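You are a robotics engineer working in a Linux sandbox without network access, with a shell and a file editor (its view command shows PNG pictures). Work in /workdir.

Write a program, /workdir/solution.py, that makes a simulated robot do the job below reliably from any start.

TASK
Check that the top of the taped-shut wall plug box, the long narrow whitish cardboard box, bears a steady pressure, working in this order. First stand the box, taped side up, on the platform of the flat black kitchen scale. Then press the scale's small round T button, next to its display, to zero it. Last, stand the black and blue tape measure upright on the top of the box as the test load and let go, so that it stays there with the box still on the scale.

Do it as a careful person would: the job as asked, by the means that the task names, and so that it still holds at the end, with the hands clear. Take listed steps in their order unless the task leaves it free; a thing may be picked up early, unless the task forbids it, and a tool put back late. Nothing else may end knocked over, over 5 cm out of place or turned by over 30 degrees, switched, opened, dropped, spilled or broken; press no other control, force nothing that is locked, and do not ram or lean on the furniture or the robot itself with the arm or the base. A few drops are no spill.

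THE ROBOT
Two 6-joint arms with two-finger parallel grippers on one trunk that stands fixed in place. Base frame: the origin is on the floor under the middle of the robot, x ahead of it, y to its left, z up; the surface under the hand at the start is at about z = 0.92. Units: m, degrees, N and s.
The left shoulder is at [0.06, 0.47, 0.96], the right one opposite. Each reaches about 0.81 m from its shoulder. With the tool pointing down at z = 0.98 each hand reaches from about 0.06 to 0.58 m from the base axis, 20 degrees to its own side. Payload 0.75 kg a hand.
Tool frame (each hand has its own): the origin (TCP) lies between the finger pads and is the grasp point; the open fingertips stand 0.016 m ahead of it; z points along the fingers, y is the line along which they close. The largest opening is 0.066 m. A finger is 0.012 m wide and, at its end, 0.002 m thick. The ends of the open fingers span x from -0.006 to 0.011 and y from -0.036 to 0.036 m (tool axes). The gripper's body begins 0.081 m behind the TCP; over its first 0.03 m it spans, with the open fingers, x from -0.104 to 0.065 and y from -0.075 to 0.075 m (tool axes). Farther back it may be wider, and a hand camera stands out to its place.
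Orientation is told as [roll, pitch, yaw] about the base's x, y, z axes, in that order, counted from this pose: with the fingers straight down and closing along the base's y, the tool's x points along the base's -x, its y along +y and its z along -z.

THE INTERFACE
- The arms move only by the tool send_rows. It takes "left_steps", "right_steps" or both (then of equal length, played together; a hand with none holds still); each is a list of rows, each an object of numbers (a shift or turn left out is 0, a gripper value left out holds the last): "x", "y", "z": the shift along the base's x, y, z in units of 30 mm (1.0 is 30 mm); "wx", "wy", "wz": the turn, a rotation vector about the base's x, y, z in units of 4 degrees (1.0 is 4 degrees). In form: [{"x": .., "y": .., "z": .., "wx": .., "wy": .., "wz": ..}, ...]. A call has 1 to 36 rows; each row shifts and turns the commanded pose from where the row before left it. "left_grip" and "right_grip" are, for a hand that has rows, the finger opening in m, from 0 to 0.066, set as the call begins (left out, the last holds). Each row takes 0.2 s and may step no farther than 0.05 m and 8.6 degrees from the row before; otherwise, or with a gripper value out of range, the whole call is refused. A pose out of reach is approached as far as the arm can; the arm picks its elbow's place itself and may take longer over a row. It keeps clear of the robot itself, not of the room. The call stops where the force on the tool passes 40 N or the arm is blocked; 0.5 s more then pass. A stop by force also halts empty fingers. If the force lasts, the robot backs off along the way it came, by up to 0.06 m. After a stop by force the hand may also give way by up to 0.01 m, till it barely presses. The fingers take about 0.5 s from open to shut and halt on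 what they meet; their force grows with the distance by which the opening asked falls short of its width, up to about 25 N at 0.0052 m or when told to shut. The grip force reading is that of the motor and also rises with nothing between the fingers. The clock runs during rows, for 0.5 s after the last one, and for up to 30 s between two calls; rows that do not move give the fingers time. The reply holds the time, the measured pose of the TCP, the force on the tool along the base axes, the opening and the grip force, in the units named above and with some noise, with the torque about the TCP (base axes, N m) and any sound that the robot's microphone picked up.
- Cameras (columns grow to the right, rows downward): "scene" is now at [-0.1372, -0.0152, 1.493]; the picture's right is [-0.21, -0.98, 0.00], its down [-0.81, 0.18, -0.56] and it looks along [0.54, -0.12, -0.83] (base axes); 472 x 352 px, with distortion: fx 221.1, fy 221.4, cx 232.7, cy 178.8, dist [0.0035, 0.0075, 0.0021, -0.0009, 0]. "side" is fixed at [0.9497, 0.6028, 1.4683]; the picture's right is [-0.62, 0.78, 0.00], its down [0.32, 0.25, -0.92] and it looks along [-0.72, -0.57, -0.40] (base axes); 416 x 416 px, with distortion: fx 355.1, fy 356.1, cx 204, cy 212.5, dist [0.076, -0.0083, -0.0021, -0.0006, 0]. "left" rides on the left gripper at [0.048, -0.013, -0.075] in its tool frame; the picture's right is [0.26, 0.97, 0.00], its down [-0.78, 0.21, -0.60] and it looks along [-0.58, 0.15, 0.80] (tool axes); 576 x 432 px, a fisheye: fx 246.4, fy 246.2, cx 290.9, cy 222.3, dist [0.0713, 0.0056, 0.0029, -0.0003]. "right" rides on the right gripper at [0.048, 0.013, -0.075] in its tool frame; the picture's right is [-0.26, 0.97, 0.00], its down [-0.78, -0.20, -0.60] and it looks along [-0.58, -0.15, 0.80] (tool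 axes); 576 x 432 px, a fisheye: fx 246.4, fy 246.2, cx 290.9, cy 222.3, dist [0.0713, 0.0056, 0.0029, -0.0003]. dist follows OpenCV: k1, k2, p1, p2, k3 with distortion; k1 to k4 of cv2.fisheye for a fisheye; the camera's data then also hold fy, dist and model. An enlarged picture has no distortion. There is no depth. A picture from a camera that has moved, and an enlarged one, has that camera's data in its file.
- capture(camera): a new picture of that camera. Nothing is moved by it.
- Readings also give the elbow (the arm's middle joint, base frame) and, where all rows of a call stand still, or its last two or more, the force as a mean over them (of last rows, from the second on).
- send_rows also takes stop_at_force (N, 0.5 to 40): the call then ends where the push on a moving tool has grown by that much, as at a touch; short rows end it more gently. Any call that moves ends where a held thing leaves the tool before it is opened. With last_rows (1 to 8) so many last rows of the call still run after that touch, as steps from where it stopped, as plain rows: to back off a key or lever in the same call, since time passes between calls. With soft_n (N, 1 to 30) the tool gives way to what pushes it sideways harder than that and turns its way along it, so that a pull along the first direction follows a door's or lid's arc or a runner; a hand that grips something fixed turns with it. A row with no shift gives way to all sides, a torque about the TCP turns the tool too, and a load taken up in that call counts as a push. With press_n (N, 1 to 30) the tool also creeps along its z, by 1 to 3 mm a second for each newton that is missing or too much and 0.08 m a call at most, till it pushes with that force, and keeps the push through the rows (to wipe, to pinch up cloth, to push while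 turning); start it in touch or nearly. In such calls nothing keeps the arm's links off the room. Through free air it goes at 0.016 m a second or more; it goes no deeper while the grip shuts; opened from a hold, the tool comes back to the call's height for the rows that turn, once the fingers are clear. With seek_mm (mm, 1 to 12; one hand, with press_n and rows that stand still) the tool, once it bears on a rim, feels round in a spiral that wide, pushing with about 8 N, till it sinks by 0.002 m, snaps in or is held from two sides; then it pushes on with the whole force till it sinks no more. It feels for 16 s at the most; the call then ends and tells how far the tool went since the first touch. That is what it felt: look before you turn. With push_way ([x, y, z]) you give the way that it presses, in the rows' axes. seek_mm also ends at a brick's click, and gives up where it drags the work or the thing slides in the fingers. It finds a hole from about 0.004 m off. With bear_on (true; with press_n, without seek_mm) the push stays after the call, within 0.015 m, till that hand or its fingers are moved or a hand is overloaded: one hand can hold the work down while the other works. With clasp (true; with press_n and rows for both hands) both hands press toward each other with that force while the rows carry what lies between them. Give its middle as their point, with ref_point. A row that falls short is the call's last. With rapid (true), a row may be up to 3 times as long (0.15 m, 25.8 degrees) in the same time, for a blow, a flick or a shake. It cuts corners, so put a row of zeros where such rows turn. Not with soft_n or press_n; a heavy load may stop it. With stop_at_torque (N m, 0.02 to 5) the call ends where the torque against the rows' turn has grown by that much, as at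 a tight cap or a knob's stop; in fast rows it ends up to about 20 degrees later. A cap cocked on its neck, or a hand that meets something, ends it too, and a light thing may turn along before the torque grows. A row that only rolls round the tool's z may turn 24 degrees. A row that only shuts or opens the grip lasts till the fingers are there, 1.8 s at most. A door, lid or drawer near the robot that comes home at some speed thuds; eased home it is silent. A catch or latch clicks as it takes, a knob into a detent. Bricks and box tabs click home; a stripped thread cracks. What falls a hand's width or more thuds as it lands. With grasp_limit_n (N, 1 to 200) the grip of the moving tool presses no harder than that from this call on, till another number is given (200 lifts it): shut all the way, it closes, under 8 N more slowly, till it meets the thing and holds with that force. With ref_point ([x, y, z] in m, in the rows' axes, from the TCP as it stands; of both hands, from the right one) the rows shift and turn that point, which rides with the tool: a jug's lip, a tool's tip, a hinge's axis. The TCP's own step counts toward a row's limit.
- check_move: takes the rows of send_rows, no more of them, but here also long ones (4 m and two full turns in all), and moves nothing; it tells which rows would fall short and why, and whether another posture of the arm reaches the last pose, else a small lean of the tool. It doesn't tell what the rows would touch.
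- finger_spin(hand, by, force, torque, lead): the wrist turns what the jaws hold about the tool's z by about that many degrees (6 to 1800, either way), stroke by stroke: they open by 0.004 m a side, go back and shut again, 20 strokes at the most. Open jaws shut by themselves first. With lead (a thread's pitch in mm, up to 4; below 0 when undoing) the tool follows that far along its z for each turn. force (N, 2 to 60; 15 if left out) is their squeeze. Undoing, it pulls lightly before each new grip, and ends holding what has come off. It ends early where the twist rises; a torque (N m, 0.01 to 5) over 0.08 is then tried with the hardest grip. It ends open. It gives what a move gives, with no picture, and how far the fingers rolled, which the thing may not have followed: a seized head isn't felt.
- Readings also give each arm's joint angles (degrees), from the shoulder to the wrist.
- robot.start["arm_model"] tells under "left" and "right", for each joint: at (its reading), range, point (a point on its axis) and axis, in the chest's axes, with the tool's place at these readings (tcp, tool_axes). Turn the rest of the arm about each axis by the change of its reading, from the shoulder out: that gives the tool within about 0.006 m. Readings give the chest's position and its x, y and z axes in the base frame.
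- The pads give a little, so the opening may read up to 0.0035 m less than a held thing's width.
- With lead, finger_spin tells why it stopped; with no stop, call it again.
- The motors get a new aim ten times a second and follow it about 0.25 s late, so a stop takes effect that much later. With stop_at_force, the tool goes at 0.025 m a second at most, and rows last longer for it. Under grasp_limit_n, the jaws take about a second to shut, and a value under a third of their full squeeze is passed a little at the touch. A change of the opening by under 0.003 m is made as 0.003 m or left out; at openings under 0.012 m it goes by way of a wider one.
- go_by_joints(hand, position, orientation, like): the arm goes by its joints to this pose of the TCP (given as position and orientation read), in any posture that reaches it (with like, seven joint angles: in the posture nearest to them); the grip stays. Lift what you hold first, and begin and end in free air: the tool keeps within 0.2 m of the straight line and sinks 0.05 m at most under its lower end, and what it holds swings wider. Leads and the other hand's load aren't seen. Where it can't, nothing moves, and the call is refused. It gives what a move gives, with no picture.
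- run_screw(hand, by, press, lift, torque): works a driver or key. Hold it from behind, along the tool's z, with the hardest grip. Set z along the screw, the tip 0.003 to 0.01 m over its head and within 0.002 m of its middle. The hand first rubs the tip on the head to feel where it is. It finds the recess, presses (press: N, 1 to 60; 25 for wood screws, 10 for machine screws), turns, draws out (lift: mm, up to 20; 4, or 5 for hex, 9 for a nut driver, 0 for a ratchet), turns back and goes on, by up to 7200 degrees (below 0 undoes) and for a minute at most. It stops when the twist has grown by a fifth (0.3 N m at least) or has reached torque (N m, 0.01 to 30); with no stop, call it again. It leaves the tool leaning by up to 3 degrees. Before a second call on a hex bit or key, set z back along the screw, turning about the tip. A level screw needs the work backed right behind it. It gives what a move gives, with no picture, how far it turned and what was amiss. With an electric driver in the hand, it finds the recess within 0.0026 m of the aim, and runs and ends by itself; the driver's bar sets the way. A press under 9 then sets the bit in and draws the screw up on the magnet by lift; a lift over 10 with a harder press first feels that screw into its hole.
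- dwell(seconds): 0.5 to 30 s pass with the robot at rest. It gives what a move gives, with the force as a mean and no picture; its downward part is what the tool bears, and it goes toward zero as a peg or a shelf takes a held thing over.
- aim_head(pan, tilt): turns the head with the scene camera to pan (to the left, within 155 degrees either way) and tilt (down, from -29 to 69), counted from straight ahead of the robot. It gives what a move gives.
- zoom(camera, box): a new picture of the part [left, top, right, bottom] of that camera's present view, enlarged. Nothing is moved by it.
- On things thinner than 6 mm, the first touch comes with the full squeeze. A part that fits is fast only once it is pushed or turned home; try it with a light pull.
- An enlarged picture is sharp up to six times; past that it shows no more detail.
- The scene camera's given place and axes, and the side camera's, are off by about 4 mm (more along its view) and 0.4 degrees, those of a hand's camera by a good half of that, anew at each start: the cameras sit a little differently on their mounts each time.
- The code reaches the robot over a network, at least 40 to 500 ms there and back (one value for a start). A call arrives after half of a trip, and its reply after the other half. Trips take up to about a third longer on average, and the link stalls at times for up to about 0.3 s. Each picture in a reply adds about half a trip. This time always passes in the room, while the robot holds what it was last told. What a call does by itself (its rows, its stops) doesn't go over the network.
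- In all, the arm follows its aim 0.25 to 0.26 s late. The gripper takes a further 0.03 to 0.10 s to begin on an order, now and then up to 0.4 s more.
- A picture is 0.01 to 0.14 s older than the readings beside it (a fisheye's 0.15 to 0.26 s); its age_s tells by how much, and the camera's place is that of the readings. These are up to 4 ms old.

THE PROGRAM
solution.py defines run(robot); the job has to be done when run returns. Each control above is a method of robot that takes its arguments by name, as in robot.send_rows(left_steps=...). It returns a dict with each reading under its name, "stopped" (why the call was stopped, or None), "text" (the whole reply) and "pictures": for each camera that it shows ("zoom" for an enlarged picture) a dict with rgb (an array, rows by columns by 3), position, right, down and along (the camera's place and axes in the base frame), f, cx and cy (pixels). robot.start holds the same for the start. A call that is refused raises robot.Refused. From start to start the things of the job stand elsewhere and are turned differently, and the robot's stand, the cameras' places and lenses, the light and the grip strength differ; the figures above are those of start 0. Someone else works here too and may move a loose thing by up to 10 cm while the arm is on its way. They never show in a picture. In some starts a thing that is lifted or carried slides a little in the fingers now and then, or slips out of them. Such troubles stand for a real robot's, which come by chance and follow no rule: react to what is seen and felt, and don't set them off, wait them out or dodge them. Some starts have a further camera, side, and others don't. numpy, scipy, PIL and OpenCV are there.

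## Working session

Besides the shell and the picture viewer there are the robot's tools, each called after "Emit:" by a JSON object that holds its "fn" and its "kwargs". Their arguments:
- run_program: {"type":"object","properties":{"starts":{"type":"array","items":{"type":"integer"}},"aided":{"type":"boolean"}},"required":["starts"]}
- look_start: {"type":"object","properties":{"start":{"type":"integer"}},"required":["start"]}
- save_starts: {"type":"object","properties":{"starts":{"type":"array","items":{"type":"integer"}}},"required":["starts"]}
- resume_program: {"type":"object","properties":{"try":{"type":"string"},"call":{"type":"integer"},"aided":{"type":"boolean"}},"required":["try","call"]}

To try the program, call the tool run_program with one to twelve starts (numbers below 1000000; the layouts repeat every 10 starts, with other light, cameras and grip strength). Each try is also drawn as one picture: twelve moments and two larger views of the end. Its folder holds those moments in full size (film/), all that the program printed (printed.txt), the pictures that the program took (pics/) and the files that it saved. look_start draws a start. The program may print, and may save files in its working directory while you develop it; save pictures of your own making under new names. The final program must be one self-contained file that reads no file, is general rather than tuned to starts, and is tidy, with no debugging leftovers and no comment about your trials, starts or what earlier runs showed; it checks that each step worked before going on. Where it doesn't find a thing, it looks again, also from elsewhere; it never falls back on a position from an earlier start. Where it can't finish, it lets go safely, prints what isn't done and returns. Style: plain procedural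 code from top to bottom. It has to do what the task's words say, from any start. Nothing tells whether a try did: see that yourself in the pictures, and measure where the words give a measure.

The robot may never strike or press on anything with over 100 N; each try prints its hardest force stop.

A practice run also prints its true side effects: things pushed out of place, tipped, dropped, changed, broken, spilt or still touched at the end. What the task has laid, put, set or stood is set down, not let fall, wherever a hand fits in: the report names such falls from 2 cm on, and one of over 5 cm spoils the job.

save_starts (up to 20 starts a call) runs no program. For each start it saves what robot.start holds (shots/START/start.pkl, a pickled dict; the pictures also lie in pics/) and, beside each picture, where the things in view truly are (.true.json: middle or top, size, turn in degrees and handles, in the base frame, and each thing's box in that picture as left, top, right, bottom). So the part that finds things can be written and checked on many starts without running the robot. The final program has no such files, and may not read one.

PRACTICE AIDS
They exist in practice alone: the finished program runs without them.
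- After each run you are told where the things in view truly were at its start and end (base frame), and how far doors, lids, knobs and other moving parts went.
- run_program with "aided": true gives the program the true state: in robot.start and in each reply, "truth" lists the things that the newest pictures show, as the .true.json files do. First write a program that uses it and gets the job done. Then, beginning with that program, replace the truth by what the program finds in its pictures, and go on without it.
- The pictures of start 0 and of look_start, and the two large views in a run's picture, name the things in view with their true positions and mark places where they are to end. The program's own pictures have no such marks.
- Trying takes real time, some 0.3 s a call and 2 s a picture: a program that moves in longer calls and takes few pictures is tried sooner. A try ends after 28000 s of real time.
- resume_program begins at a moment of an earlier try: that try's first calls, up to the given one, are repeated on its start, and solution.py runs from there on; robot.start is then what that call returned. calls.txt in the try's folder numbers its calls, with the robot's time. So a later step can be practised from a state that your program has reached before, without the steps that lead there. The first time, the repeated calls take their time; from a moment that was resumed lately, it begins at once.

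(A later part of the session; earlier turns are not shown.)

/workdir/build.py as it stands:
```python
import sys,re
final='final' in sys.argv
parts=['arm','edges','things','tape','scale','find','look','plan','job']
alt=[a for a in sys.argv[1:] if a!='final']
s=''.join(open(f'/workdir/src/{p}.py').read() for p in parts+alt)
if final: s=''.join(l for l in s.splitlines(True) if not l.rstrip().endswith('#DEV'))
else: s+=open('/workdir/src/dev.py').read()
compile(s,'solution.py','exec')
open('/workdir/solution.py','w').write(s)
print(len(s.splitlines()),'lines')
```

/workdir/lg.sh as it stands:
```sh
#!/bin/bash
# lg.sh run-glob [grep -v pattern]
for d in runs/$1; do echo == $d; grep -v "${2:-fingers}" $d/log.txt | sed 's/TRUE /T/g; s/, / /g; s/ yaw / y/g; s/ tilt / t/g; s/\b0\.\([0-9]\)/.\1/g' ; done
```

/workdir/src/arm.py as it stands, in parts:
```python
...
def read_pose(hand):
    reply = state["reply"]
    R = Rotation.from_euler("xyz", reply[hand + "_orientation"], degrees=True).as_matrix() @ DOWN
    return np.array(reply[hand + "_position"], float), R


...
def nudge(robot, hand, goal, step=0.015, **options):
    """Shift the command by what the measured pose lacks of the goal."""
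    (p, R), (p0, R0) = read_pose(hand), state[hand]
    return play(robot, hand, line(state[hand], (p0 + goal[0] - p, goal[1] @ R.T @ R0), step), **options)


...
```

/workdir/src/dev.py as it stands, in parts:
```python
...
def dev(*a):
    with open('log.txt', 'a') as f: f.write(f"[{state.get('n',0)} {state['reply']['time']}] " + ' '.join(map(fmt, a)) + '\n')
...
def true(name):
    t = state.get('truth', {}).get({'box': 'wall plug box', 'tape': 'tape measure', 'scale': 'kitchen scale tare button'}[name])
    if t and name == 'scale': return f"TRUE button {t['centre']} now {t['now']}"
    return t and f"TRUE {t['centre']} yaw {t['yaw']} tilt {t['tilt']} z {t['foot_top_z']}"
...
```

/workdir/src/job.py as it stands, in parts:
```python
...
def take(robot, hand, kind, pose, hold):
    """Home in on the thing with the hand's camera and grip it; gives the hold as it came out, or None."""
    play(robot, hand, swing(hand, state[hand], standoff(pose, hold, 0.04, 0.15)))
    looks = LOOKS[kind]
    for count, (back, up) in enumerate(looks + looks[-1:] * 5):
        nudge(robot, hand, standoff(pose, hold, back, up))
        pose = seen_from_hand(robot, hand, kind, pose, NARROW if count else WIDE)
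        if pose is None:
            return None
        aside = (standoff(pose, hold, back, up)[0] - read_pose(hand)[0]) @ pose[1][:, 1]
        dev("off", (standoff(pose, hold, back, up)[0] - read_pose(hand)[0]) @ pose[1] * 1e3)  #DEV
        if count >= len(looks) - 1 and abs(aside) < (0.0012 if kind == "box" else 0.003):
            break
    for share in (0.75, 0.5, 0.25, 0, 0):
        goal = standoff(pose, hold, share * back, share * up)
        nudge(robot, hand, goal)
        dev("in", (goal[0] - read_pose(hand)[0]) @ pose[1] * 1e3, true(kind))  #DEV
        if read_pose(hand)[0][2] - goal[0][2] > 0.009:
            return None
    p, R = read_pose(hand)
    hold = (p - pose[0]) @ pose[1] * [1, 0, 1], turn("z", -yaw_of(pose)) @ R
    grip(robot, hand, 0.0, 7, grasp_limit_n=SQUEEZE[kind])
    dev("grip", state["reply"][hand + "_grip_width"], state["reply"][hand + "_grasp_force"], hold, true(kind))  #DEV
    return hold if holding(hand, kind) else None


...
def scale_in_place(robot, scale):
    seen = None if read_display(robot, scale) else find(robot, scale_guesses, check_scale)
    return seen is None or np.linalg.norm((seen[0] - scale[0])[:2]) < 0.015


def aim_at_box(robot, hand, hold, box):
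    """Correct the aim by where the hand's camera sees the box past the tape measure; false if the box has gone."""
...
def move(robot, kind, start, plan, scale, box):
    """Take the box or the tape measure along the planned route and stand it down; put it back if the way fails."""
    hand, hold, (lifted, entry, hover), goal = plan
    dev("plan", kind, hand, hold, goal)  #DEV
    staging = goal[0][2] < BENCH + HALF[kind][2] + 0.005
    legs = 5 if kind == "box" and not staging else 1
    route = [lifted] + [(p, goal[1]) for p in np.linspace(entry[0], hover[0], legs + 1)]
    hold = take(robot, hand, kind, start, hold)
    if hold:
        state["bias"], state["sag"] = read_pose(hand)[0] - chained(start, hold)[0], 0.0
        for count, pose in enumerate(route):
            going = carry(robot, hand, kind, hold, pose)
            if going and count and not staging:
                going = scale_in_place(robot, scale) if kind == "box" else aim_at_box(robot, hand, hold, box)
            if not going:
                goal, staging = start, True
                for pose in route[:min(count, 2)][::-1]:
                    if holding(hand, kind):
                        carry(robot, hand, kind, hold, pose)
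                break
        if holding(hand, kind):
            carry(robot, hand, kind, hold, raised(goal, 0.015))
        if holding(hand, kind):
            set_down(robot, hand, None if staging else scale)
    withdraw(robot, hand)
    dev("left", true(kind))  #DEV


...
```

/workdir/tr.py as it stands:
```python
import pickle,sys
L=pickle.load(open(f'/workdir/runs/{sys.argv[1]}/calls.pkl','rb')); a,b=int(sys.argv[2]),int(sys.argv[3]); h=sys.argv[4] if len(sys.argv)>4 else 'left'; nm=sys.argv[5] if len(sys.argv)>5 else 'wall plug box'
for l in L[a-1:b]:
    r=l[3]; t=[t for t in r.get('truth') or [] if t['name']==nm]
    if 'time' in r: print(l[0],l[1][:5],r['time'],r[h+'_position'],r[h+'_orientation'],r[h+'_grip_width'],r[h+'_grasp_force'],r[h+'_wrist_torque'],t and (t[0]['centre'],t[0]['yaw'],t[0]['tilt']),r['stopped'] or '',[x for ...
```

View /workdir/v/m.png

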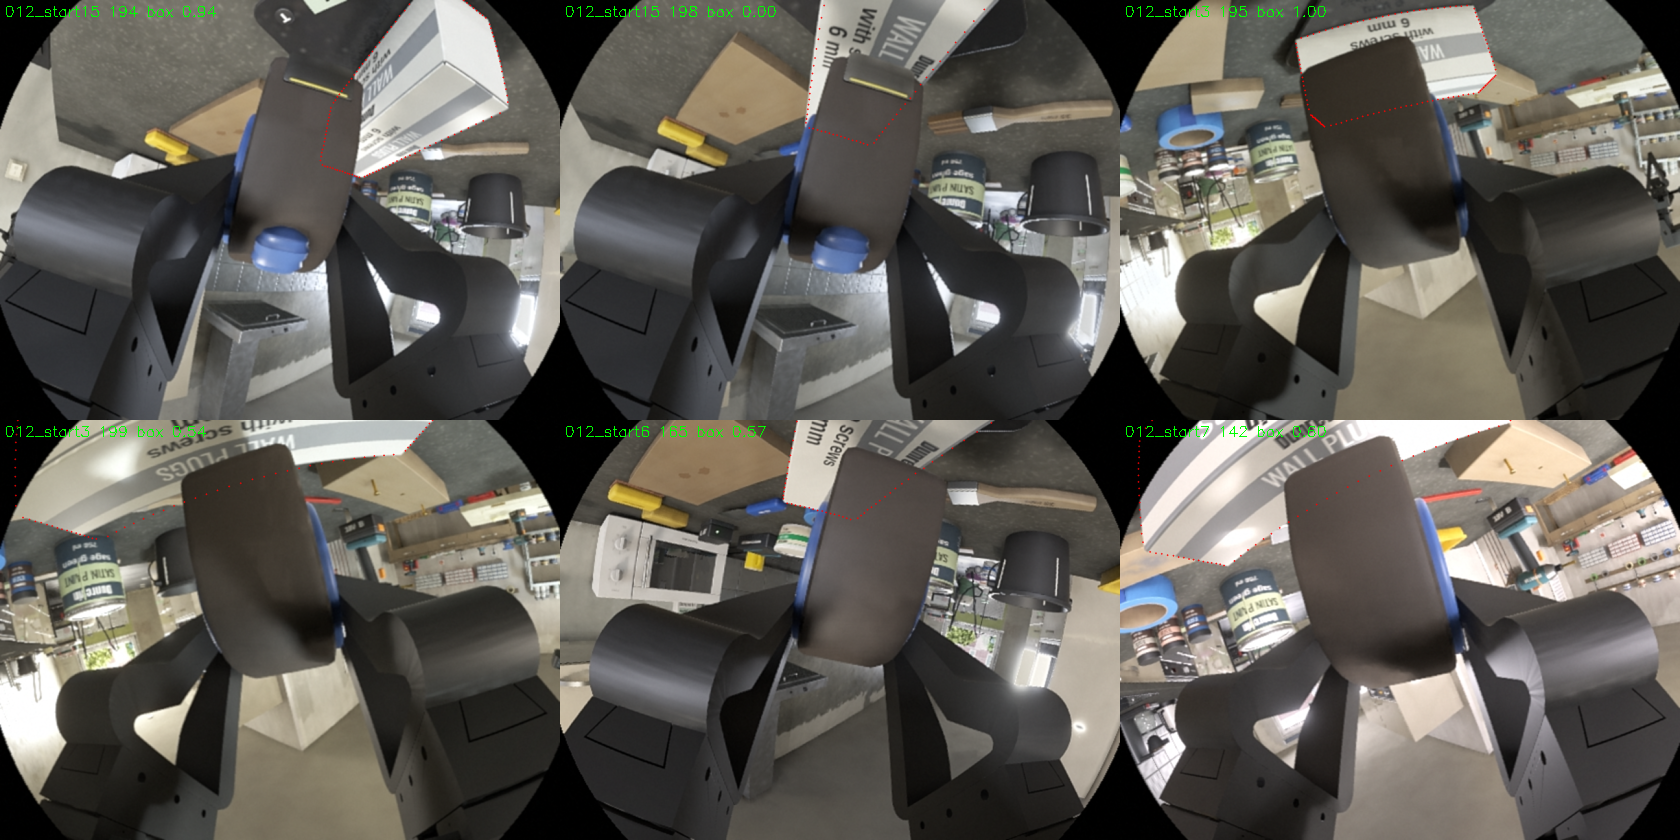

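```bash
cd /workdir && ./lg.sh 012_start15 'xxx' | awk -F'[[ ]' '$2>=106 && $2<=126 || $2>=137 && $2<=152' | cut -c1-150;  python3 tr.py 012_start15 108 124 right 'tape measure' | cut -c1-170
```

```text
[108 192.9] box <[.5488 .1141 .9856] [-.6 .2 128.4]> .9833
[110 192.9] tape <[.3338 -.106 .9536] [.2 .0 177.4]> .9863
[111 192.9] ROUND zero T[.547 .108 .983] y-51.0 t0 z [.938 1.028] T[.332 -.11 .953] y178.0 t1 z [.92 .987]
[111 192.9] plan tape right <[.004 -.0 .01] [180.0 25.0 -.0]> <[.326 .0 .9535] [.0 .0 -180.0]>
[115 210.3] fingers right [2.2 1.3 -.9] .9921
[115 210.3] hand sees tape <[.3349 -.1289 .9515] [3.2 -2.1 177.0]> .9806 T[.332 -.11 .953] y178.0 t1 z [.92 .987]
[115 210.3] off [-1.1 25.9 1.4]
[118 217.6] hand sees tape <[.3344 -.1247 .9528] [1.8 -2.3 178.5]> .9571 T[.332 -.11 .953] y178.0 t1 z [.92 .987]
[118 217.6] off [-.4 -1.9 5.8]
[121 221.2] hand sees tape <[.3351 -.1233 .9525] [.8 -2.4 179.6]> .9603 T[.332 -.11 .953] y178.0 t1 z [.92 .987]
[121 221.2] off [-.7 -1.0 -2.2]
[122 223.1] in [-.5 -.2 -2.1] T[.332 -.11 .953] y178.0 t1 z [.92 .987]
[123 224.3] in [-.7 -1.3 -9.7] T[.332 -.11 .953] y178.0 t1 z [.92 .987]
[126 234.5] left T[.332 -.11 .953] y178.0 t1 z [.92 .987]
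[137 253.8] hand sees tape <[.3342 -.1287 .9522] [3.5 -2.3 176.8]> .981 T[.332 -.11 .953] y178.0 t1 z [.92 .987]
[137 253.8] off [-4.0 26.5 1.2]
[140 257.9] hand sees tape <[.3347 -.1249 .9521] [1.7 -2.7 178.5]> .9638 T[.332 -.11 .953] y178.0 t1 z [.92 .987]
[140 257.9] off [-.9 -1.7 3.5]
[143 261.3] hand sees tape <[.3349 -.1231 .9525] [.5 -2.8 179.8]> .9494 T[.332 -.11 .953] y178.0 t1 z [.92 .987]
[143 261.3] off [-.2 -2.9 -1.1]
[144 263.3] in [-.5 .0 -1.7] T[.332 -.11 .953] y178.0 t1 z [.92 .987]
[145 264.5] in [-1.9 -.3 -7.2] T[.332 -.11 .953] y178.0 t1 z [.92 .987]
[146 265.8] in [-.2 -.1 -3.3] T[.332 -.11 .953] y178.0 t1 z [.92 .987]
[147 267.1] in [-.5 -1.0 3.7] T[.332 -.11 .953] y178.0 t1 z [.92 .987]
[148 268.2] in [1.1 .0 3.5] T[.332 -.11 .953] y178.0 t1 z [.92 .987]
[149 271.6] grip .0322 21.7 <[.0029 -.0 .0065] [-179.2 22.2 .3]> T[.332 -.109 .953] y178.0 t1 z [.92 .987]
[151 274.6] carried <[.3336 -.123 .9962] [-178.3 21.9 177.7]> .032 T[.333 -.11 .991] y175.0 t1 z [.957 1.024]
112 send_ 206.9 [0.2877, -0.1061, 1.1107] [-1.1, -25.0, -2.1] 0.0661 0.0 [-0.23, 0.29, -0.08] ([0.332, -0.11, 0.953], 178.0, 1)  []
113 send_ 209.0 [0.2813, -0.1003, 1.0501] [-0.8, -24.9, -2.4] 0.0661 0.0 [-0.26, 0.2, -0.12] ([0.332, -0.11, 0.953], 178.0, 1)  []
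114 dwell 210.3 [0.2816, -0.0999, 1.0488] [-0.5, -25.1, -2.6] 0.0661 0.0 [-0.26, 0.2, -0.12] ([0.332, -0.11, 0.953], 178.0, 1)  []
116 send_ 216.2 [0.3002, -0.1253, 1.0074] [-3.9, -22.6, -1.2] 0.0661 0.1 [-0.32, 0.03, -0.1] ([0.332, -0.11, 0.953], 178.0, 1)  []
117 dwell 217.6 [0.3002, -0.1256, 1.0072] [-3.9, -22.6, -1.2] 0.0661 0.0 [-0.32, 0.0, -0.16] ([0.332, -0.11, 0.953], 178.0, 1)  []
119 send_ 219.7 [0.3108, -0.1238, 1.0001] [-1.8, -22.8, -0.7] 0.0661 0.0 [-0.31, 0.03, -0.13] ([0.332, -0.11, 0.953], 178.0, 1)  []
120 dwell 221.2 [0.3109, -0.124, 0.9999] [-1.8, -22.8, -0.7] 0.0661 0.0 [-0.33, 0.04, -0.1] ([0.332, -0.11, 0.953], 178.0, 1)  []
122 send_ 223.1 [0.3161, -0.1232, 0.9911] [-0.3, -22.6, -0.3] 0.0661 0.1 [-0.33, 0.02, -0.13] ([0.332, -0.11, 0.953], 178.0, 1)  []
123 send_ 224.3 [0.3213, -0.1242, 0.9899] [0.3, -22.8, -0.7] 0.0661 0.0 [-0.24, 0.2, -0.21] ([0.332, -0.11, 0.953], 178.0, 1)  []
124 send_ 226.0 [0.3215, -0.1243, 0.9893] [0.3, -22.8, -0.6] 0.0661 0.0 [-0.22, 0.25, -0.17] ([0.332, -0.11, 0.953], 178.0, 1)  []
```

```bash
cd /workdir && python3 - <<'EOF'
p='src/job.py'; s=open(p).read()
s=s.replace('''        nudge(robot, hand, goal)
        dev("in", (goal[0] - read_pose(hand)[0]) @ pose[1] * 1e3, true(kind))  #DEV
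        if read_pose(hand)[0][2] - goal[0][2] > 0.009:
            return None
''','''        for _ in range(2):
            nudge(robot, hand, goal)
            dev("in", (goal[0] - read_pose(hand)[0]) @ pose[1] * 1e3, true(kind))  #DEV
            if read_pose(hand)[0][2] - goal[0][2] < 0.008:
                break
        else:
            return None
''')
s=s.replace('''            if going and count and not staging:
                going = scale_in_place(robot, scale) if kind == "box" else aim_at_box(robot, hand, hold, box)
''','''            if going and not staging and kind == "box" and count > 0:
                going = scale_in_place(robot, scale)
            if going and not staging and kind == "tape" and count == 1:
                going = aim_at_box(robot, hand, hold, box)
''')
open(p,'w').write(s)
EOF
python3 build.py
```

```text
1001 lines
```

Emit:
{"fn": "run_program", "kwargs": {"starts": [20,21,23,25,26,28,29,32,34,37,43,54], "aided": true}}

```text
start 20: the program ran to its end; ended at 197 s after 140 calls; force stops 0; side effects: none; picture: runs/013_start20/film.png
truly, at the start (base frame, m): wall plug box middle [0.335, 0.104, 0.965], turned 167.0 degrees; kitchen scale pan top [0.548, -0.1, 0.938], turned -90.0 degrees; kitchen scale tare button middle [0.444, -0.155, 0.939], slid to -0.0 (shut 0.0, open 0.002); tape measure middle [0.3, -0.288, 0.953], turned 4.0 degrees; kitchen scale middle [0.53, -0.1, 0.929], turned -90.0 degrees; left batten screw middle [0.576, 0.39, 0.975], slid to 0.0 (shut 0.0, open 0.022); screw batten middle [0.58, 0.28, 0.942], turned -88.0 degrees; driver bit middle [0.715, 0.51, 1.134], turned to 0.0 degrees (shut 0.0, open 360.0); dented board middle [0.59, -0.42, 0.929], turned -89.0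 degrees
truly, at the end (base frame, m): wall plug box middle [0.537, -0.09, 0.983], turned 129.0 degrees; kitchen scale pan top [0.548, -0.1, 0.938], turned -90.0 degrees; kitchen scale tare button middle [0.444, -0.155, 0.939], slid to -0.0 (shut 0.0, open 0.002); tape measure middle [0.54, -0.085, 1.061], turned 42.0 degrees; left batten screw middle [0.576, 0.39, 0.975], slid to 0.0 (shut 0.0, open 0.022); sanding block middle [0.55, -0.67, 0.936], turned -5.0 degrees; dented board middle [0.59, -0.42, 0.929], turned -89.0 degrees; driver bit middle [0.715, 0.51, 1.134], turned to 0.0 degrees (shut 0.0, open 360.0)
truly, parts that move: kitchen scale tare button slides from 0 (shut) to 2 (open) mm: -0 at the start, -0 to 2 on the way, -0 at the end; left batten screw slides from 0 (shut) to 22 (open) mm: 0 at the start, 0 to 0 on the way, 0 at the end; driver bit turns from 0 (shut) to 360 (open) degrees: 0 at the start, 0 to 0 on the way, 0 at the end; right batten screw slides from 0 (shut) to 22 (open) mm: 0 at the start, 0 to 0 on the way, 0 at the end; middle batten screw slides from 0 (shut) to 22 (open) mm: 22 at the start, 22 to 22 on the way, 22 at the end
Done: the tape measure stands on the box on the zeroed scale.

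start 21: the program ran to its end; ended at 413 s after 259 calls; force stops 5, the hardest at 40 N; side effects: none; picture: runs/013_start21/film.png
truly, at the start (base frame, m): wall plug box middle [0.379, 0.318, 0.965], turned -15.0 degrees; kitchen scale pan top [0.548, 0.0, 0.938], turned -90.0 degrees; kitchen scale tare button middle [0.444, -0.055, 0.939], slid to -0.0 (shut 0.0, open 0.002); tape measure middle [0.419, -0.259, 0.953], turned 104.0 degrees; right batten screw middle [0.584, 0.27, 0.975], slid to 0.0 (shut 0.0, open 0.022); kitchen scale middle [0.53, 0.0, 0.929], turned -90.0 degrees; middle batten screw middle [0.58, 0.38, 0.953], slid to 0.022 (shut 0.0, open 0.022); screw batten middle [0.58, 0.38, 0.942], turned -88.0 degrees
truly, at the end (base frame, m): wall plug box middle [0.54, 0.007, 0.983], turned -49.0 degrees; kitchen scale pan top [0.548, 0.0, 0.938], turned -90.0 degrees; kitchen scale tare button middle [0.444, -0.055, 0.939], slid to -0.0 (shut 0.0, open 0.002); tape measure middle [0.54, 0.008, 1.061], turned 49.0 degrees; left batten screw middle [0.576, 0.49, 0.975], slid to 0.0 (shut 0.0, open 0.022); sanding block middle [0.55, -0.57, 0.936], turned -5.0 degrees; middle batten screw middle [0.58, 0.38, 0.953], slid to 0.022 (shut 0.0, open 0.022); screw batten middle [0.58, 0.38, 0.942], turned -88.0 degrees; microwave power dial middle [0.576, -0.841, 1.114], turned to 180.0 degrees (shut 0.0, open 180.0); right batten screw middle [0.584, 0.27, 0.975], slid to 0.0 (shut 0.0, open 0.022)
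truly, parts that move: kitchen scale tare button slides from 0 (shut) to 2 (open) mm: -0 at the start, -0 to 2 on the way, -0 at the end; right batten screw slides from 0 (shut) to 22 (open) mm: 0 at the start, 0 to 0 on the way, 0 at the end; middle batten screw slides from 0 (shut) to 22 (open) mm: 22 at the start, 22 to 22 on the way, 22 at the end; microwave power dial turns from 0 (shut) to 180 (open) degrees: 180 at the start, 180 to 180 on the way, 180 at the end; left batten screw slides from 0 (shut) to 22 (open) mm: 0 at the start, 0 to 0 on the way, 0 at the end
Done: the tape measure stands on the box on the zeroed scale.

start 23: the program ran to its end; ended at 196 s after 140 calls; force stops 0; side effects: none; picture: runs/013_start23/film.png
truly, at the start (base frame, m): wall plug box middle [0.449, 0.148, 0.965], turned -5.0 degrees; kitchen scale pan top [0.548, 0.0, 0.938], turned -90.0 degrees; kitchen scale tare button middle [0.444, -0.055, 0.939], slid to -0.0 (shut 0.0, open 0.002); tape measure middle [0.325, -0.235, 0.953], turned -38.0 degrees; kitchen scale middle [0.53, 0.0, 0.929], turned -90.0 degrees
truly, at the end (base frame, m): wall plug box middle [0.542, 0.008, 0.983], turned -51.0 degrees; kitchen scale pan top [0.548, 0.0, 0.938], turned -90.0 degrees; kitchen scale tare button middle [0.444, -0.055, 0.939], slid to -0.0 (shut 0.0, open 0.002); tape measure middle [0.542, 0.008, 1.061], turned 40.0 degrees; left batten screw middle [0.576, 0.49, 0.975], slid to 0.0 (shut 0.0, open 0.022); sanding block middle [0.55, -0.57, 0.936], turned -5.0 degrees; screw batten middle [0.58, 0.38, 0.942], turned -88.0 degrees; microwave power dial middle [0.577, -0.84, 1.114], turned to 180.0 degrees (shut 0.0, open 180.0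)
truly, parts that move: kitchen scale tare button slides from 0 (shut) to 2 (open) mm: -0 at the start, -0 to 2 on the way, -0 at the end; left batten screw slides from 0 (shut) to 22 (open) mm: 0 at the start, 0 to 0 on the way, 0 at the end; microwave power dial turns from 0 (shut) to 180 (open) degrees: 180 at the start, 180 to 180 on the way, 180 at the end; middle batten screw slides from 0 (shut) to 22 (open) mm: 22 at the start, 22 to 22 on the way, 22 at the end; right batten screw slides from 0 (shut) to 22 (open) mm: 0 at the start, 0 to 0 on the way, 0 at the end
Done: the tape measure stands on the box on the zeroed scale.

start 25: the program ran to its end; ended at 262 s after 191 calls; force stops 0; side effects: none; picture: runs/013_start25/film.png
truly, at the start (base frame, m): wall plug box middle [0.295, 0.211, 0.965], turned -118.0 degrees; kitchen scale pan top [0.548, 0.1, 0.938], turned -90.0 degrees; kitchen scale tare button middle [0.444, 0.045, 0.939], slid to -0.0 (shut 0.0, open 0.002); tape measure middle [0.332, -0.11, 0.953], turned 178.0 degrees; sanding block middle [0.55, -0.47, 0.936], turned -5.0 degrees; kitchen scale middle [0.53, 0.1, 0.929], turned -90.0 degrees; microwave power dial middle [0.577, -0.74, 1.114], turned to 180.0 degrees (shut 0.0, open 180.0); microwave timer dial middle [0.577, -0.74, 1.017], turned to -0.0 degrees (shut 0.0, open 300.0); decorator sponge middle [0.65, -0.55, 0.94]; dented board middle [0.59, -0.22, 0.929], turned -89.0 degrees
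truly, at the end (base frame, m): wall plug box middle [0.545, 0.107, 0.983], turned -50.0 degrees; kitchen scale pan top [0.548, 0.1, 0.938], turned -90.0 degrees; kitchen scale tare button middle [0.444, 0.045, 0.939], slid to -0.0 (shut 0.0, open 0.002); tape measure middle [0.545, 0.109, 1.061], turned 139.0 degrees; sanding block middle [0.55, -0.47, 0.936], turned -5.0 degrees; microwave power dial middle [0.577, -0.74, 1.114], turned to 180.0 degrees (shut 0.0, open 180.0); screw batten middle [0.58, 0.48, 0.942], turned -88.0 degrees; microwave timer dial middle [0.577, -0.74, 1.017], turned to -0.0 degrees (shut 0.0, open 300.0)
truly, parts that move: kitchen scale tare button slides from 0 (shut) to 2 (open) mm: -0 at the start, -0 to 2 on the way, -0 at the end; microwave power dial turns from 0 (shut) to 180 (open) degrees: 180 at the start, 180 to 180 on the way, 180 at the end; microwave timer dial turns from 0 (shut) to 300 (open) degrees: -0 at the start, -0 to -0 on the way, -0 at the end; left batten screw slides from 0 (shut) to 22 (open) mm: 0 at the start, 0 to 0 on the way, 0 at the end; right batten screw slides from 0 (shut) to 22 (open) mm: 0 at the start, 0 to 0 on the way, 0 at the end; middle batten screw slides from 0 (shut) to 22 (open) mm: 22 at the start, 22 to 22 on the way, 22 at the end
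Done: the tape measure stands on the box on the zeroed scale.

start 26: the program ran to its end; ended at 280 s after 187 calls; force stops 0; side effects: none; picture: runs/013_start26/film.png
truly, at the start (base frame, m): wall plug box middle [0.496, 0.339, 0.965], turned -96.0 degrees; kitchen scale pan top [0.598, 0.05, 0.938], turned -90.0 degrees; kitchen scale tare button middle [0.494, -0.005, 0.939], slid to -0.0 (shut 0.0, open 0.002); tape measure middle [0.415, -0.211, 0.953], turned -7.0 degrees; kitchen scale middle [0.58, 0.05, 0.929], turned -90.0 degrees; sanding block middle [0.6, -0.52, 0.936], turned -5.0 degrees; right batten screw middle [0.634, 0.32, 0.975], slid to 0.0 (shut 0.0, open 0.022)
truly, at the end (base frame, m): wall plug box middle [0.589, 0.056, 0.983], turned -49.0 degrees; kitchen scale pan top [0.598, 0.05, 0.938], turned -90.0 degrees; kitchen scale tare button middle [0.494, -0.005, 0.939], slid to -0.0 (shut 0.0, open 0.002); tape measure middle [0.594, 0.061, 1.061], turned -38.0 degrees; sanding block middle [0.6, -0.52, 0.936], turned -5.0 degrees; screw batten middle [0.63, 0.43, 0.942], turned -88.0 degrees
truly, parts that move: kitchen scale tare button slides from 0 (shut) to 2 (open) mm: -0 at the start, -0 to 2 on the way, -0 at the end; right batten screw slides from 0 (shut) to 22 (open) mm: 0 at the start, 0 to 0 on the way, 0 at the end; microwave power dial turns from 0 (shut) to 180 (open) degrees: 180 at the start, 180 to 180 on the way, 180 at the end; left batten screw slides from 0 (shut) to 22 (open) mm: 0 at the start, 0 to 0 on the way, 0 at the end; middle batten screw slides from 0 (shut) to 22 (open) mm: 22 at the start, 22 to 22 on the way, 22 at the end; driver bit turns from 0 (shut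) to 360 (open) degrees: 0 at the start, 0 to 0 on the way, 0 at the end; cordless screwdriver trigger slides from 0 (shut) to 8 (open) mm: -0 at the start, -0 to -0 on the way, -0 at the end; driver direction switch turns from -10 (shut) to 10 (open) degrees: -10 at the start, -10 to -10 on the way, -10 at the end
Done: the tape measure stands on the box on the zeroed scale.

start 28: the program ran to its end; ended at 193 s after 141 calls; force stops 0; side effects: none; picture: runs/013_start28/film.png
truly, at the start (base frame, m): wall plug box middle [0.377, 0.143, 0.965], turned -178.0 degrees; kitchen scale pan top [0.548, -0.1, 0.938], turned -90.0 degrees; kitchen scale tare button middle [0.444, -0.155, 0.939], slid to -0.0 (shut 0.0, open 0.002); tape measure middle [0.439, -0.293, 0.953], turned -122.0 degrees; left batten screw middle [0.576, 0.39, 0.975], slid to 0.0 (shut 0.0, open 0.022); kitchen scale middle [0.53, -0.1, 0.929], turned -90.0 degrees; screw batten middle [0.58, 0.28, 0.942], turned -88.0 degrees; driver bit middle [0.715, 0.51, 1.134], turned to 0.0 degrees (shut 0.0, open 360.0); right batten screw middle [0.584, 0.17, 0.975], slid to 0.0 (shut 0.0, open 0.022)
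truly, at the end (base frame, m): wall plug box middle [0.537, -0.092, 0.983], turned 129.0 degrees; kitchen scale pan top [0.548, -0.1, 0.938], turned -90.0 degrees; kitchen scale tare button middle [0.444, -0.155, 0.939], slid to -0.0 (shut 0.0, open 0.002); tape measure middle [0.536, -0.089, 1.061], turned -150.0 degrees; left batten screw middle [0.576, 0.39, 0.975], slid to 0.0 (shut 0.0, open 0.022); sanding block middle [0.55, -0.67, 0.936], turned -5.0 degrees; dented board middle [0.59, -0.42, 0.929], turned -89.0 degrees; driver bit middle [0.715, 0.51, 1.134], turned to 0.0 degrees (shut 0.0, open 360.0)
truly, parts that move: kitchen scale tare button slides from 0 (shut) to 2 (open) mm: -0 at the start, -0 to 2 on the way, -0 at the end; left batten screw slides from 0 (shut) to 22 (open) mm: 0 at the start, 0 to 0 on the way, 0 at the end; driver bit turns from 0 (shut) to 360 (open) degrees: 0 at the start, 0 to 0 on the way, 0 at the end; right batten screw slides from 0 (shut) to 22 (open) mm: 0 at the start, 0 to 0 on the way, 0 at the end; middle batten screw slides from 0 (shut) to 22 (open) mm: 22 at the start, 22 to 22 on the way, 22 at the end
Done: the tape measure stands on the box on the zeroed scale.

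start 29: the program ran to its end; ended at 267 s after 138 calls; force stops 0; side effects: none; picture: runs/013_start29/film.png
truly, at the start (base frame, m): wall plug box middle [0.303, 0.226, 0.965], turned -109.0 degrees; kitchen scale pan top [0.548, 0.0, 0.938], turned -90.0 degrees; kitchen scale tare button middle [0.444, -0.055, 0.939], slid to -0.0 (shut 0.0, open 0.002); tape measure middle [0.358, -0.282, 0.953], turned -40.0 degrees; kitchen scale middle [0.53, 0.0, 0.929], turned -90.0 degrees; right batten screw middle [0.584, 0.27, 0.975], slid to 0.0 (shut 0.0, open 0.022)
truly, at the end (base frame, m): wall plug box middle [0.538, 0.007, 0.983], turned -51.0 degrees; kitchen scale pan top [0.548, 0.0, 0.938], turned -90.0 degrees; kitchen scale tare button middle [0.444, -0.055, 0.939], slid to -0.0 (shut 0.0, open 0.002); tape measure middle [0.539, 0.004, 1.061], turned 38.0 degrees; sanding block middle [0.55, -0.57, 0.936], turned -5.0 degrees; screw batten middle [0.58, 0.38, 0.942], turned -88.0 degrees; microwave power dial middle [0.576, -0.841, 1.114], turned to 180.0 degrees (shut 0.0, open 180.0)
truly, parts that move: kitchen scale tare button slides from 0 (shut) to 2 (open) mm: -0 at the start, -0 to 2 on the way, -0 at the end; right batten screw slides from 0 (shut) to 22 (open) mm: 0 at the start, 0 to 0 on the way, 0 at the end; microwave power dial turns from 0 (shut) to 180 (open) degrees: 180 at the start, 180 to 180 on the way, 180 at the end; middle batten screw slides from 0 (shut) to 22 (open) mm: 22 at the start, 22 to 22 on the way, 22 at the end; left batten screw slides from 0 (shut) to 22 (open) mm: 0 at the start, 0 to 0 on the way, 0 at the end
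Done: the tape measure stands on the box on the zeroed scale.

start 32: the program ran to its end; ended at 272 s after 151 calls; force stops 0; side effects: none; picture: runs/013_start32/film.png
truly, at the start (base frame, m): wall plug box middle [0.324, 0.254, 0.965], turned 26.0 degrees; kitchen scale pan top [0.548, 0.0, 0.938], turned -90.0 degrees; kitchen scale tare button middle [0.444, -0.055, 0.939], slid to -0.0 (shut 0.0, open 0.002); tape measure middle [0.352, -0.126, 0.953], turned 39.0 degrees; sanding block middle [0.55, -0.57, 0.936], turned -5.0 degrees; kitchen scale middle [0.53, 0.0, 0.929], turned -90.0 degrees; dented board middle [0.59, -0.32, 0.929], turned -89.0 degrees
truly, at the end (base frame, m): wall plug box middle [0.538, 0.005, 0.983], turned -51.0 degrees; kitchen scale pan top [0.548, 0.0, 0.938], turned -90.0 degrees; kitchen scale tare button middle [0.444, -0.055, 0.939], slid to -0.0 (shut 0.0, open 0.002); tape measure middle [0.541, 0.008, 1.061], turned 29.0 degrees; sanding block middle [0.55, -0.57, 0.936], turned -5.0 degrees; screw batten middle [0.58, 0.38, 0.942], turned -88.0 degrees; microwave power dial middle [0.577, -0.84, 1.114], turned to 180.0 degrees (shut 0.0, open 180.0)
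truly, parts that move: kitchen scale tare button slides from 0 (shut) to 2 (open) mm: -0 at the start, -0 to 2 on the way, -0 at the end; microwave power dial turns from 0 (shut) to 180 (open) degrees: 180 at the start, 180 to 180 on the way, 180 at the end; right batten screw slides from 0 (shut) to 22 (open) mm: 0 at the start, 0 to 0 on the way, 0 at the end; left batten screw slides from 0 (shut) to 22 (open) mm: 0 at the start, 0 to 0 on the way, 0 at the end; middle batten screw slides from 0 (shut) to 22 (open) mm: 22 at the start, 22 to 22 on the way, 22 at the end
Done: the tape measure stands on the box on the zeroed scale.

start 34: the program ran to its end; ended at 285 s after 197 calls; force stops 0; side effects: none; picture: runs/013_start34/film.png
truly, at the start (base frame, m): wall plug box middle [0.301, 0.195, 0.965], turned -56.0 degrees; kitchen scale pan top [0.548, 0.0, 0.938], turned -90.0 degrees; kitchen scale tare button middle [0.444, -0.055, 0.939], slid to -0.0 (shut 0.0, open 0.002); tape measure middle [0.307, -0.214, 0.953], turned 178.0 degrees; kitchen scale middle [0.53, 0.0, 0.929], turned -90.0 degrees; right batten screw middle [0.584, 0.27, 0.975], slid to 0.0 (shut 0.0, open 0.022); dented board middle [0.59, -0.32, 0.929], turned -89.0 degrees
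truly, at the end (base frame, m): wall plug box middle [0.536, 0.007, 0.983], turned -51.0 degrees; kitchen scale pan top [0.548, 0.0, 0.938], turned -90.0 degrees; kitchen scale tare button middle [0.444, -0.054, 0.939], slid to -0.0 (shut 0.0, open 0.002); tape measure middle [0.541, 0.009, 1.061], turned -139.0 degrees; left batten screw middle [0.576, 0.49, 0.975], slid to 0.0 (shut 0.0, open 0.022); sanding block middle [0.55, -0.57, 0.936], turned -5.0 degrees; screw batten middle [0.58, 0.38, 0.942], turned -88.0 degrees
truly, parts that move: kitchen scale tare button slides from 0 (shut) to 2 (open) mm: -0 at the start, -0 to 2 on the way, -0 at the end; right batten screw slides from 0 (shut) to 22 (open) mm: 0 at the start, 0 to 0 on the way, 0 at the end; left batten screw slides from 0 (shut) to 22 (open) mm: 0 at the start, 0 to 0 on the way, 0 at the end; microwave power dial turns from 0 (shut) to 180 (open) degrees: 180 at the start, 180 to 180 on the way, 180 at the end; middle batten screw slides from 0 (shut) to 22 (open) mm: 22 at the start, 22 to 22 on the way, 22 at the end
Done: the tape measure stands on the box on the zeroed scale.

start 37: the program ran to its end; ended at 202 s after 140 calls; force stops 0; side effects: none; picture: runs/013_start37/film.png
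truly, at the start (base frame, m): wall plug box middle [0.333, 0.248, 0.965], turned 109.0 degrees; kitchen scale pan top [0.548, 0.0, 0.938], turned -90.0 degrees; kitchen scale tare button middle [0.444, -0.055, 0.939], slid to -0.0 (shut 0.0, open 0.002); tape measure middle [0.434, -0.291, 0.953], turned -55.0 degrees; kitchen scale middle [0.53, 0.0, 0.929], turned -90.0 degrees; right batten screw middle [0.584, 0.27, 0.975], slid to 0.0 (shut 0.0, open 0.022)
truly, at the end (base frame, m): wall plug box middle [0.541, 0.005, 0.983], turned 129.0 degrees; kitchen scale pan top [0.548, 0.0, 0.938], turned -90.0 degrees; kitchen scale tare button middle [0.444, -0.055, 0.939], slid to -0.0 (shut 0.0, open 0.002); tape measure middle [0.542, 0.009, 1.061], turned 38.0 degrees; sanding block middle [0.55, -0.57, 0.936], turned -5.0 degrees; middle batten screw middle [0.58, 0.38, 0.953], slid to 0.022 (shut 0.0, open 0.022); screw batten middle [0.58, 0.38, 0.942], turned -88.0 degrees; microwave power dial middle [0.577, -0.84, 1.114], turned to 180.0 degrees (shut 0.0, open 180.0)
truly, parts that move: kitchen scale tare button slides from 0 (shut) to 2 (open) mm: -0 at the start, -0 to 2 on the way, -0 at the end; right batten screw slides from 0 (shut) to 22 (open) mm: 0 at the start, 0 to 0 on the way, 0 at the end; middle batten screw slides from 0 (shut) to 22 (open) mm: 22 at the start, 22 to 22 on the way, 22 at the end; microwave power dial turns from 0 (shut) to 180 (open) degrees: 180 at the start, 180 to 180 on the way, 180 at the end; left batten screw slides from 0 (shut) to 22 (open) mm: 0 at the start, 0 to 0 on the way, 0 at the end
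Done: the tape measure stands on the box on the zeroed scale.

start 43: the program ran to its end; ended at 217 s after 147 calls; force stops 0; side effects: none; picture: runs/013_start43/film.png
truly, at the start (base frame, m): wall plug box middle [0.449, 0.148, 0.965], turned -6.0 degrees; kitchen scale pan top [0.548, 0.0, 0.938], turned -90.0 degrees; kitchen scale tare button middle [0.444, -0.055, 0.939], slid to -0.0 (shut 0.0, open 0.002); tape measure middle [0.325, -0.235, 0.953], turned -38.0 degrees; kitchen scale middle [0.53, 0.0, 0.929], turned -90.0 degrees
truly, at the end (base frame, m): wall plug box middle [0.541, 0.009, 0.983], turned -50.0 degrees; kitchen scale pan top [0.548, 0.0, 0.938], turned -90.0 degrees; kitchen scale tare button middle [0.444, -0.055, 0.939], slid to -0.0 (shut 0.0, open 0.002); tape measure middle [0.54, 0.01, 1.061], turned 40.0 degrees; left batten screw middle [0.576, 0.49, 0.975], slid to 0.0 (shut 0.0, open 0.022); sanding block middle [0.55, -0.57, 0.936], turned -5.0 degrees; screw batten middle [0.58, 0.38, 0.942], turned -88.0 degrees; microwave power dial middle [0.576, -0.841, 1.114], turned to 180.0 degrees (shut 0.0, open 180.0)
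truly, parts that move: kitchen scale tare button slides from 0 (shut) to 2 (open) mm: -0 at the start, -0 to 2 on the way, -0 at the end; right batten screw slides from 0 (shut) to 22 (open) mm: 0 at the start, 0 to 0 on the way, 0 at the end; microwave power dial turns from 0 (shut) to 180 (open) degrees: 180 at the start, 180 to 180 on the way, 180 at the end; middle batten screw slides from 0 (shut) to 22 (open) mm: 22 at the start, 22 to 22 on the way, 22 at the end; left batten screw slides from 0 (shut) to 22 (open) mm: 0 at the start, 0 to 0 on the way, 0 at the end
Done: the tape measure stands on the box on the zeroed scale.

start 54: the program ran to its end; ended at 214 s after 143 calls; force stops 0; side effects: none; picture: runs/013_start54/film.png
truly, at the start (base frame, m): wall plug box middle [0.301, 0.195, 0.965], turned -56.0 degrees; kitchen scale pan top [0.548, 0.0, 0.938], turned -90.0 degrees; kitchen scale tare button middle [0.444, -0.055, 0.939], slid to -0.0 (shut 0.0, open 0.002); tape measure middle [0.307, -0.214, 0.953], turned 178.0 degrees; kitchen scale middle [0.53, 0.0, 0.929], turned -90.0 degrees; right batten screw middle [0.584, 0.27, 0.975], slid to 0.0 (shut 0.0, open 0.022)
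truly, at the end (base frame, m): wall plug box middle [0.54, 0.007, 0.983], turned -50.0 degrees; kitchen scale pan top [0.548, 0.0, 0.938], turned -90.0 degrees; kitchen scale tare button middle [0.444, -0.055, 0.939], slid to -0.0 (shut 0.0, open 0.002); tape measure middle [0.549, 0.011, 1.061], turned -138.0 degrees; sanding block middle [0.55, -0.57, 0.936], turned -5.0 degrees; screw batten middle [0.58, 0.38, 0.942], turned -88.0 degrees; microwave power dial middle [0.576, -0.841, 1.114], turned to 180.0 degrees (shut 0.0, open 180.0)
truly, parts that move: kitchen scale tare button slides from 0 (shut) to 2 (open) mm: -0 at the start, -0 to 2 on the way, -0 at the end; right batten screw slides from 0 (shut) to 22 (open) mm: 0 at the start, 0 to 0 on the way, 0 at the end; left batten screw slides from 0 (shut) to 22 (open) mm: 0 at the start, 0 to 0 on the way, 0 at the end; microwave power dial turns from 0 (shut) to 180 (open) degrees: 180 at the start, 180 to 180 on the way, 180 at the end; middle batten screw slides from 0 (shut) to 22 (open) mm: 22 at the start, 22 to 22 on the way, 22 at the end
Done: the tape measure stands on the box on the zeroed scale.
```

```bash
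cd /workdir; python3 odd.py '013_*' 12 | cut -c1-160
```

```text
== 013_start20 |zBl|lP|zTr|l scale=0.93 box=0.89 tape=0.96 fing=0.64 hbox=0.83 held=0.86 hscale=0.86 htape=0.92
== 013_start21 |zBl|zBl|zBl|zBl|zBl|zBl|lP|zTr|l scale=0.95 box=0.03 tape=0.96 fing=0.85 hbox=0.86 held=0.89 hscale=0.88 htape=0.90
    23 STOP stopped in row 2 (left hand): the force on the tool passed its li
    29 box <[.5228 .0359 .9774] [.0 -.1 127.0]> .1083
    29 box <[.54 .0276 .983] [-1.1 -6.4 117.9]> .09167
    46 STOP stopped in row 2 (left hand): the force on the tool passed its li
    52 box <[.5237 .0361 .9768] [.1 -.2 127.3]> .09167
    52 box <[.5376 .0271 .9853] [.0 -6.0 117.4]> .1
    69 STOP stopped in row 2 (left hand): the force on the tool passed its li
    75 box <[.5329 .0153 .9805] [-.0 -.0 122.9]> .04167
    75 box <[.5421 .0172 .9845] [.3 -6.8 118.3]> .03333
    92 STOP stopped in row 2 (left hand): the force on the tool passed its li
    98 box <[.5355 .0169 .98] [-.0 -.1 120.4]> .075
    98 box <[.5241 .0371 .9758] [-.0 -1.1 128.1]> .1
== 013_start23 |zBl|lP|zTr|l scale=0.99 box=0.90 tape=0.95 fing=0.91 hbox=0.79 held=0.86 hscale=0.89 htape=0.81
== 013_start25 |zBl|lP|zTr|zTl|l scale=0.80 box=0.89 tape=0.98 fing=0.89 hbox=0.94 held=0.86 hscale=0.95 htape=0.95
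== 013_start26 |zBl|lP|zTr|zTl|l scale=0.92 box=0.81 tape=0.95 fing=0.90 hbox=0.79 held=0.86 hscale=1.00 htape=0.75
    154 hand sees tape <[.3361 .0137 .9504] [2.7 -.8 -2.5]> .7539 T[.329 .005 .953] yaw -1.0 tilt 1 z [.92 .987]
== 013_start28 |zBl|lP|zTr|l scale=0.92 box=0.90 tape=0.99 fing=0.88 hbox=0.85 held=0.84 hscale=0.86 htape=0.97
== 013_start29 |zBl|lP|zTr|l scale=0.98 box=0.91 tape=0.97 fing=0.87 hbox=0.97 held=0.91 hscale=0.86 htape=0.72
    107 hand sees tape <[.3541 -.2993 .9542] [-4.5 .2 -39.9]> .7443 T[.358 -.282 .953] yaw -40.0 tilt 1 z [.92 .987]
    110 hand sees tape <[.3572 -.2982 .9546] [-3.8 .3 -37.9]> .7203 T[.358 -.282 .953] yaw -40.0 tilt 1 z [.92 .987]
== 013_start32 |zBl|lP|zTr|l scale=0.97 box=0.93 tape=0.96 fing=0.87 hbox=0.95 held=0.87 hscale=0.89 htape=0.88
    29 held <[.3142 .2548 .9813] [1.0 24.9 25.4]> [.85 .78 .87] T[.325 .252 1.004] yaw 25.0 tilt 0 z [.958 1.05]
== 013_start34 |zBl|zBl|zBl|lP|zTr|l scale=0.97 box=0.03 tape=0.98 fing=0.89 hbox=0.01 held=0.86 hscale=0.91 htape=0.94
    17 hand sees box <[.2947 .2074 .9459] [1.2 -4.5 124.6]> .01266 T[.327 .103 .965] yaw -56.0 tilt 0 z [.92 1.01]
    23 box <[.558 .0313 .9909] [.0 .1 134.0]> .025
    23 box <[.5644 .0153 .9984] [3.8 .8 138.5]> .075
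    49 held <[.3813 .1836 1.0154] [-.9 -10.5 128.9]> [.89] T[.379 .176 1.021] yaw -51.0 tilt 11 z [.958 1.084]
    51 held <[.3726 .1943 .9975] [-1.0 -10.6 128.9]> [.88] T[.37 .187 1.003] yaw -51.0 tilt 11 z [.94 1.066]
    53 held <[.3655 .2043 .9826] [-1.4 -10.8 129.2]> [.86] T[.364 .197 .988] yaw -51.0 tilt 11 z [.925 1.051]
    58 STOP stopped in row 7 (left hand): the held thing left the tool; the c
    59 carried <[.3583 .1982 1.0696] [-179.4 36.3 130.0]> 0 T[.352 .214 .965] yaw -49.0 tilt 0 z [.92 1.01]
    65 box <[.5524 .0422 .9871] [-.0 .1 136.8]> .03333
    65 box <[.5645 .0185 1.0032] [.5 -8.1 119.4]> .08333
== 013_start37 |zBl|lP|zTr|l scale=1.00 box=0.92 tape=0.96 fing=0.83 hbox=0.94 held=0.92 hscale=1.00 htape=0.94
== 013_start43 |zBl|lP|zTr|l scale=0.98 box=0.83 tape=0.96 fing=0.90 hbox=0.92 held=0.85 hscale=0.86 htape=0.84
== 013_start54 |zBl|lP|zTr|l scale=1.00 box=0.92 tape=0.98 fing=0.90 hbox=0.98 held=0.90 hscale=0.82 htape=0.93
```

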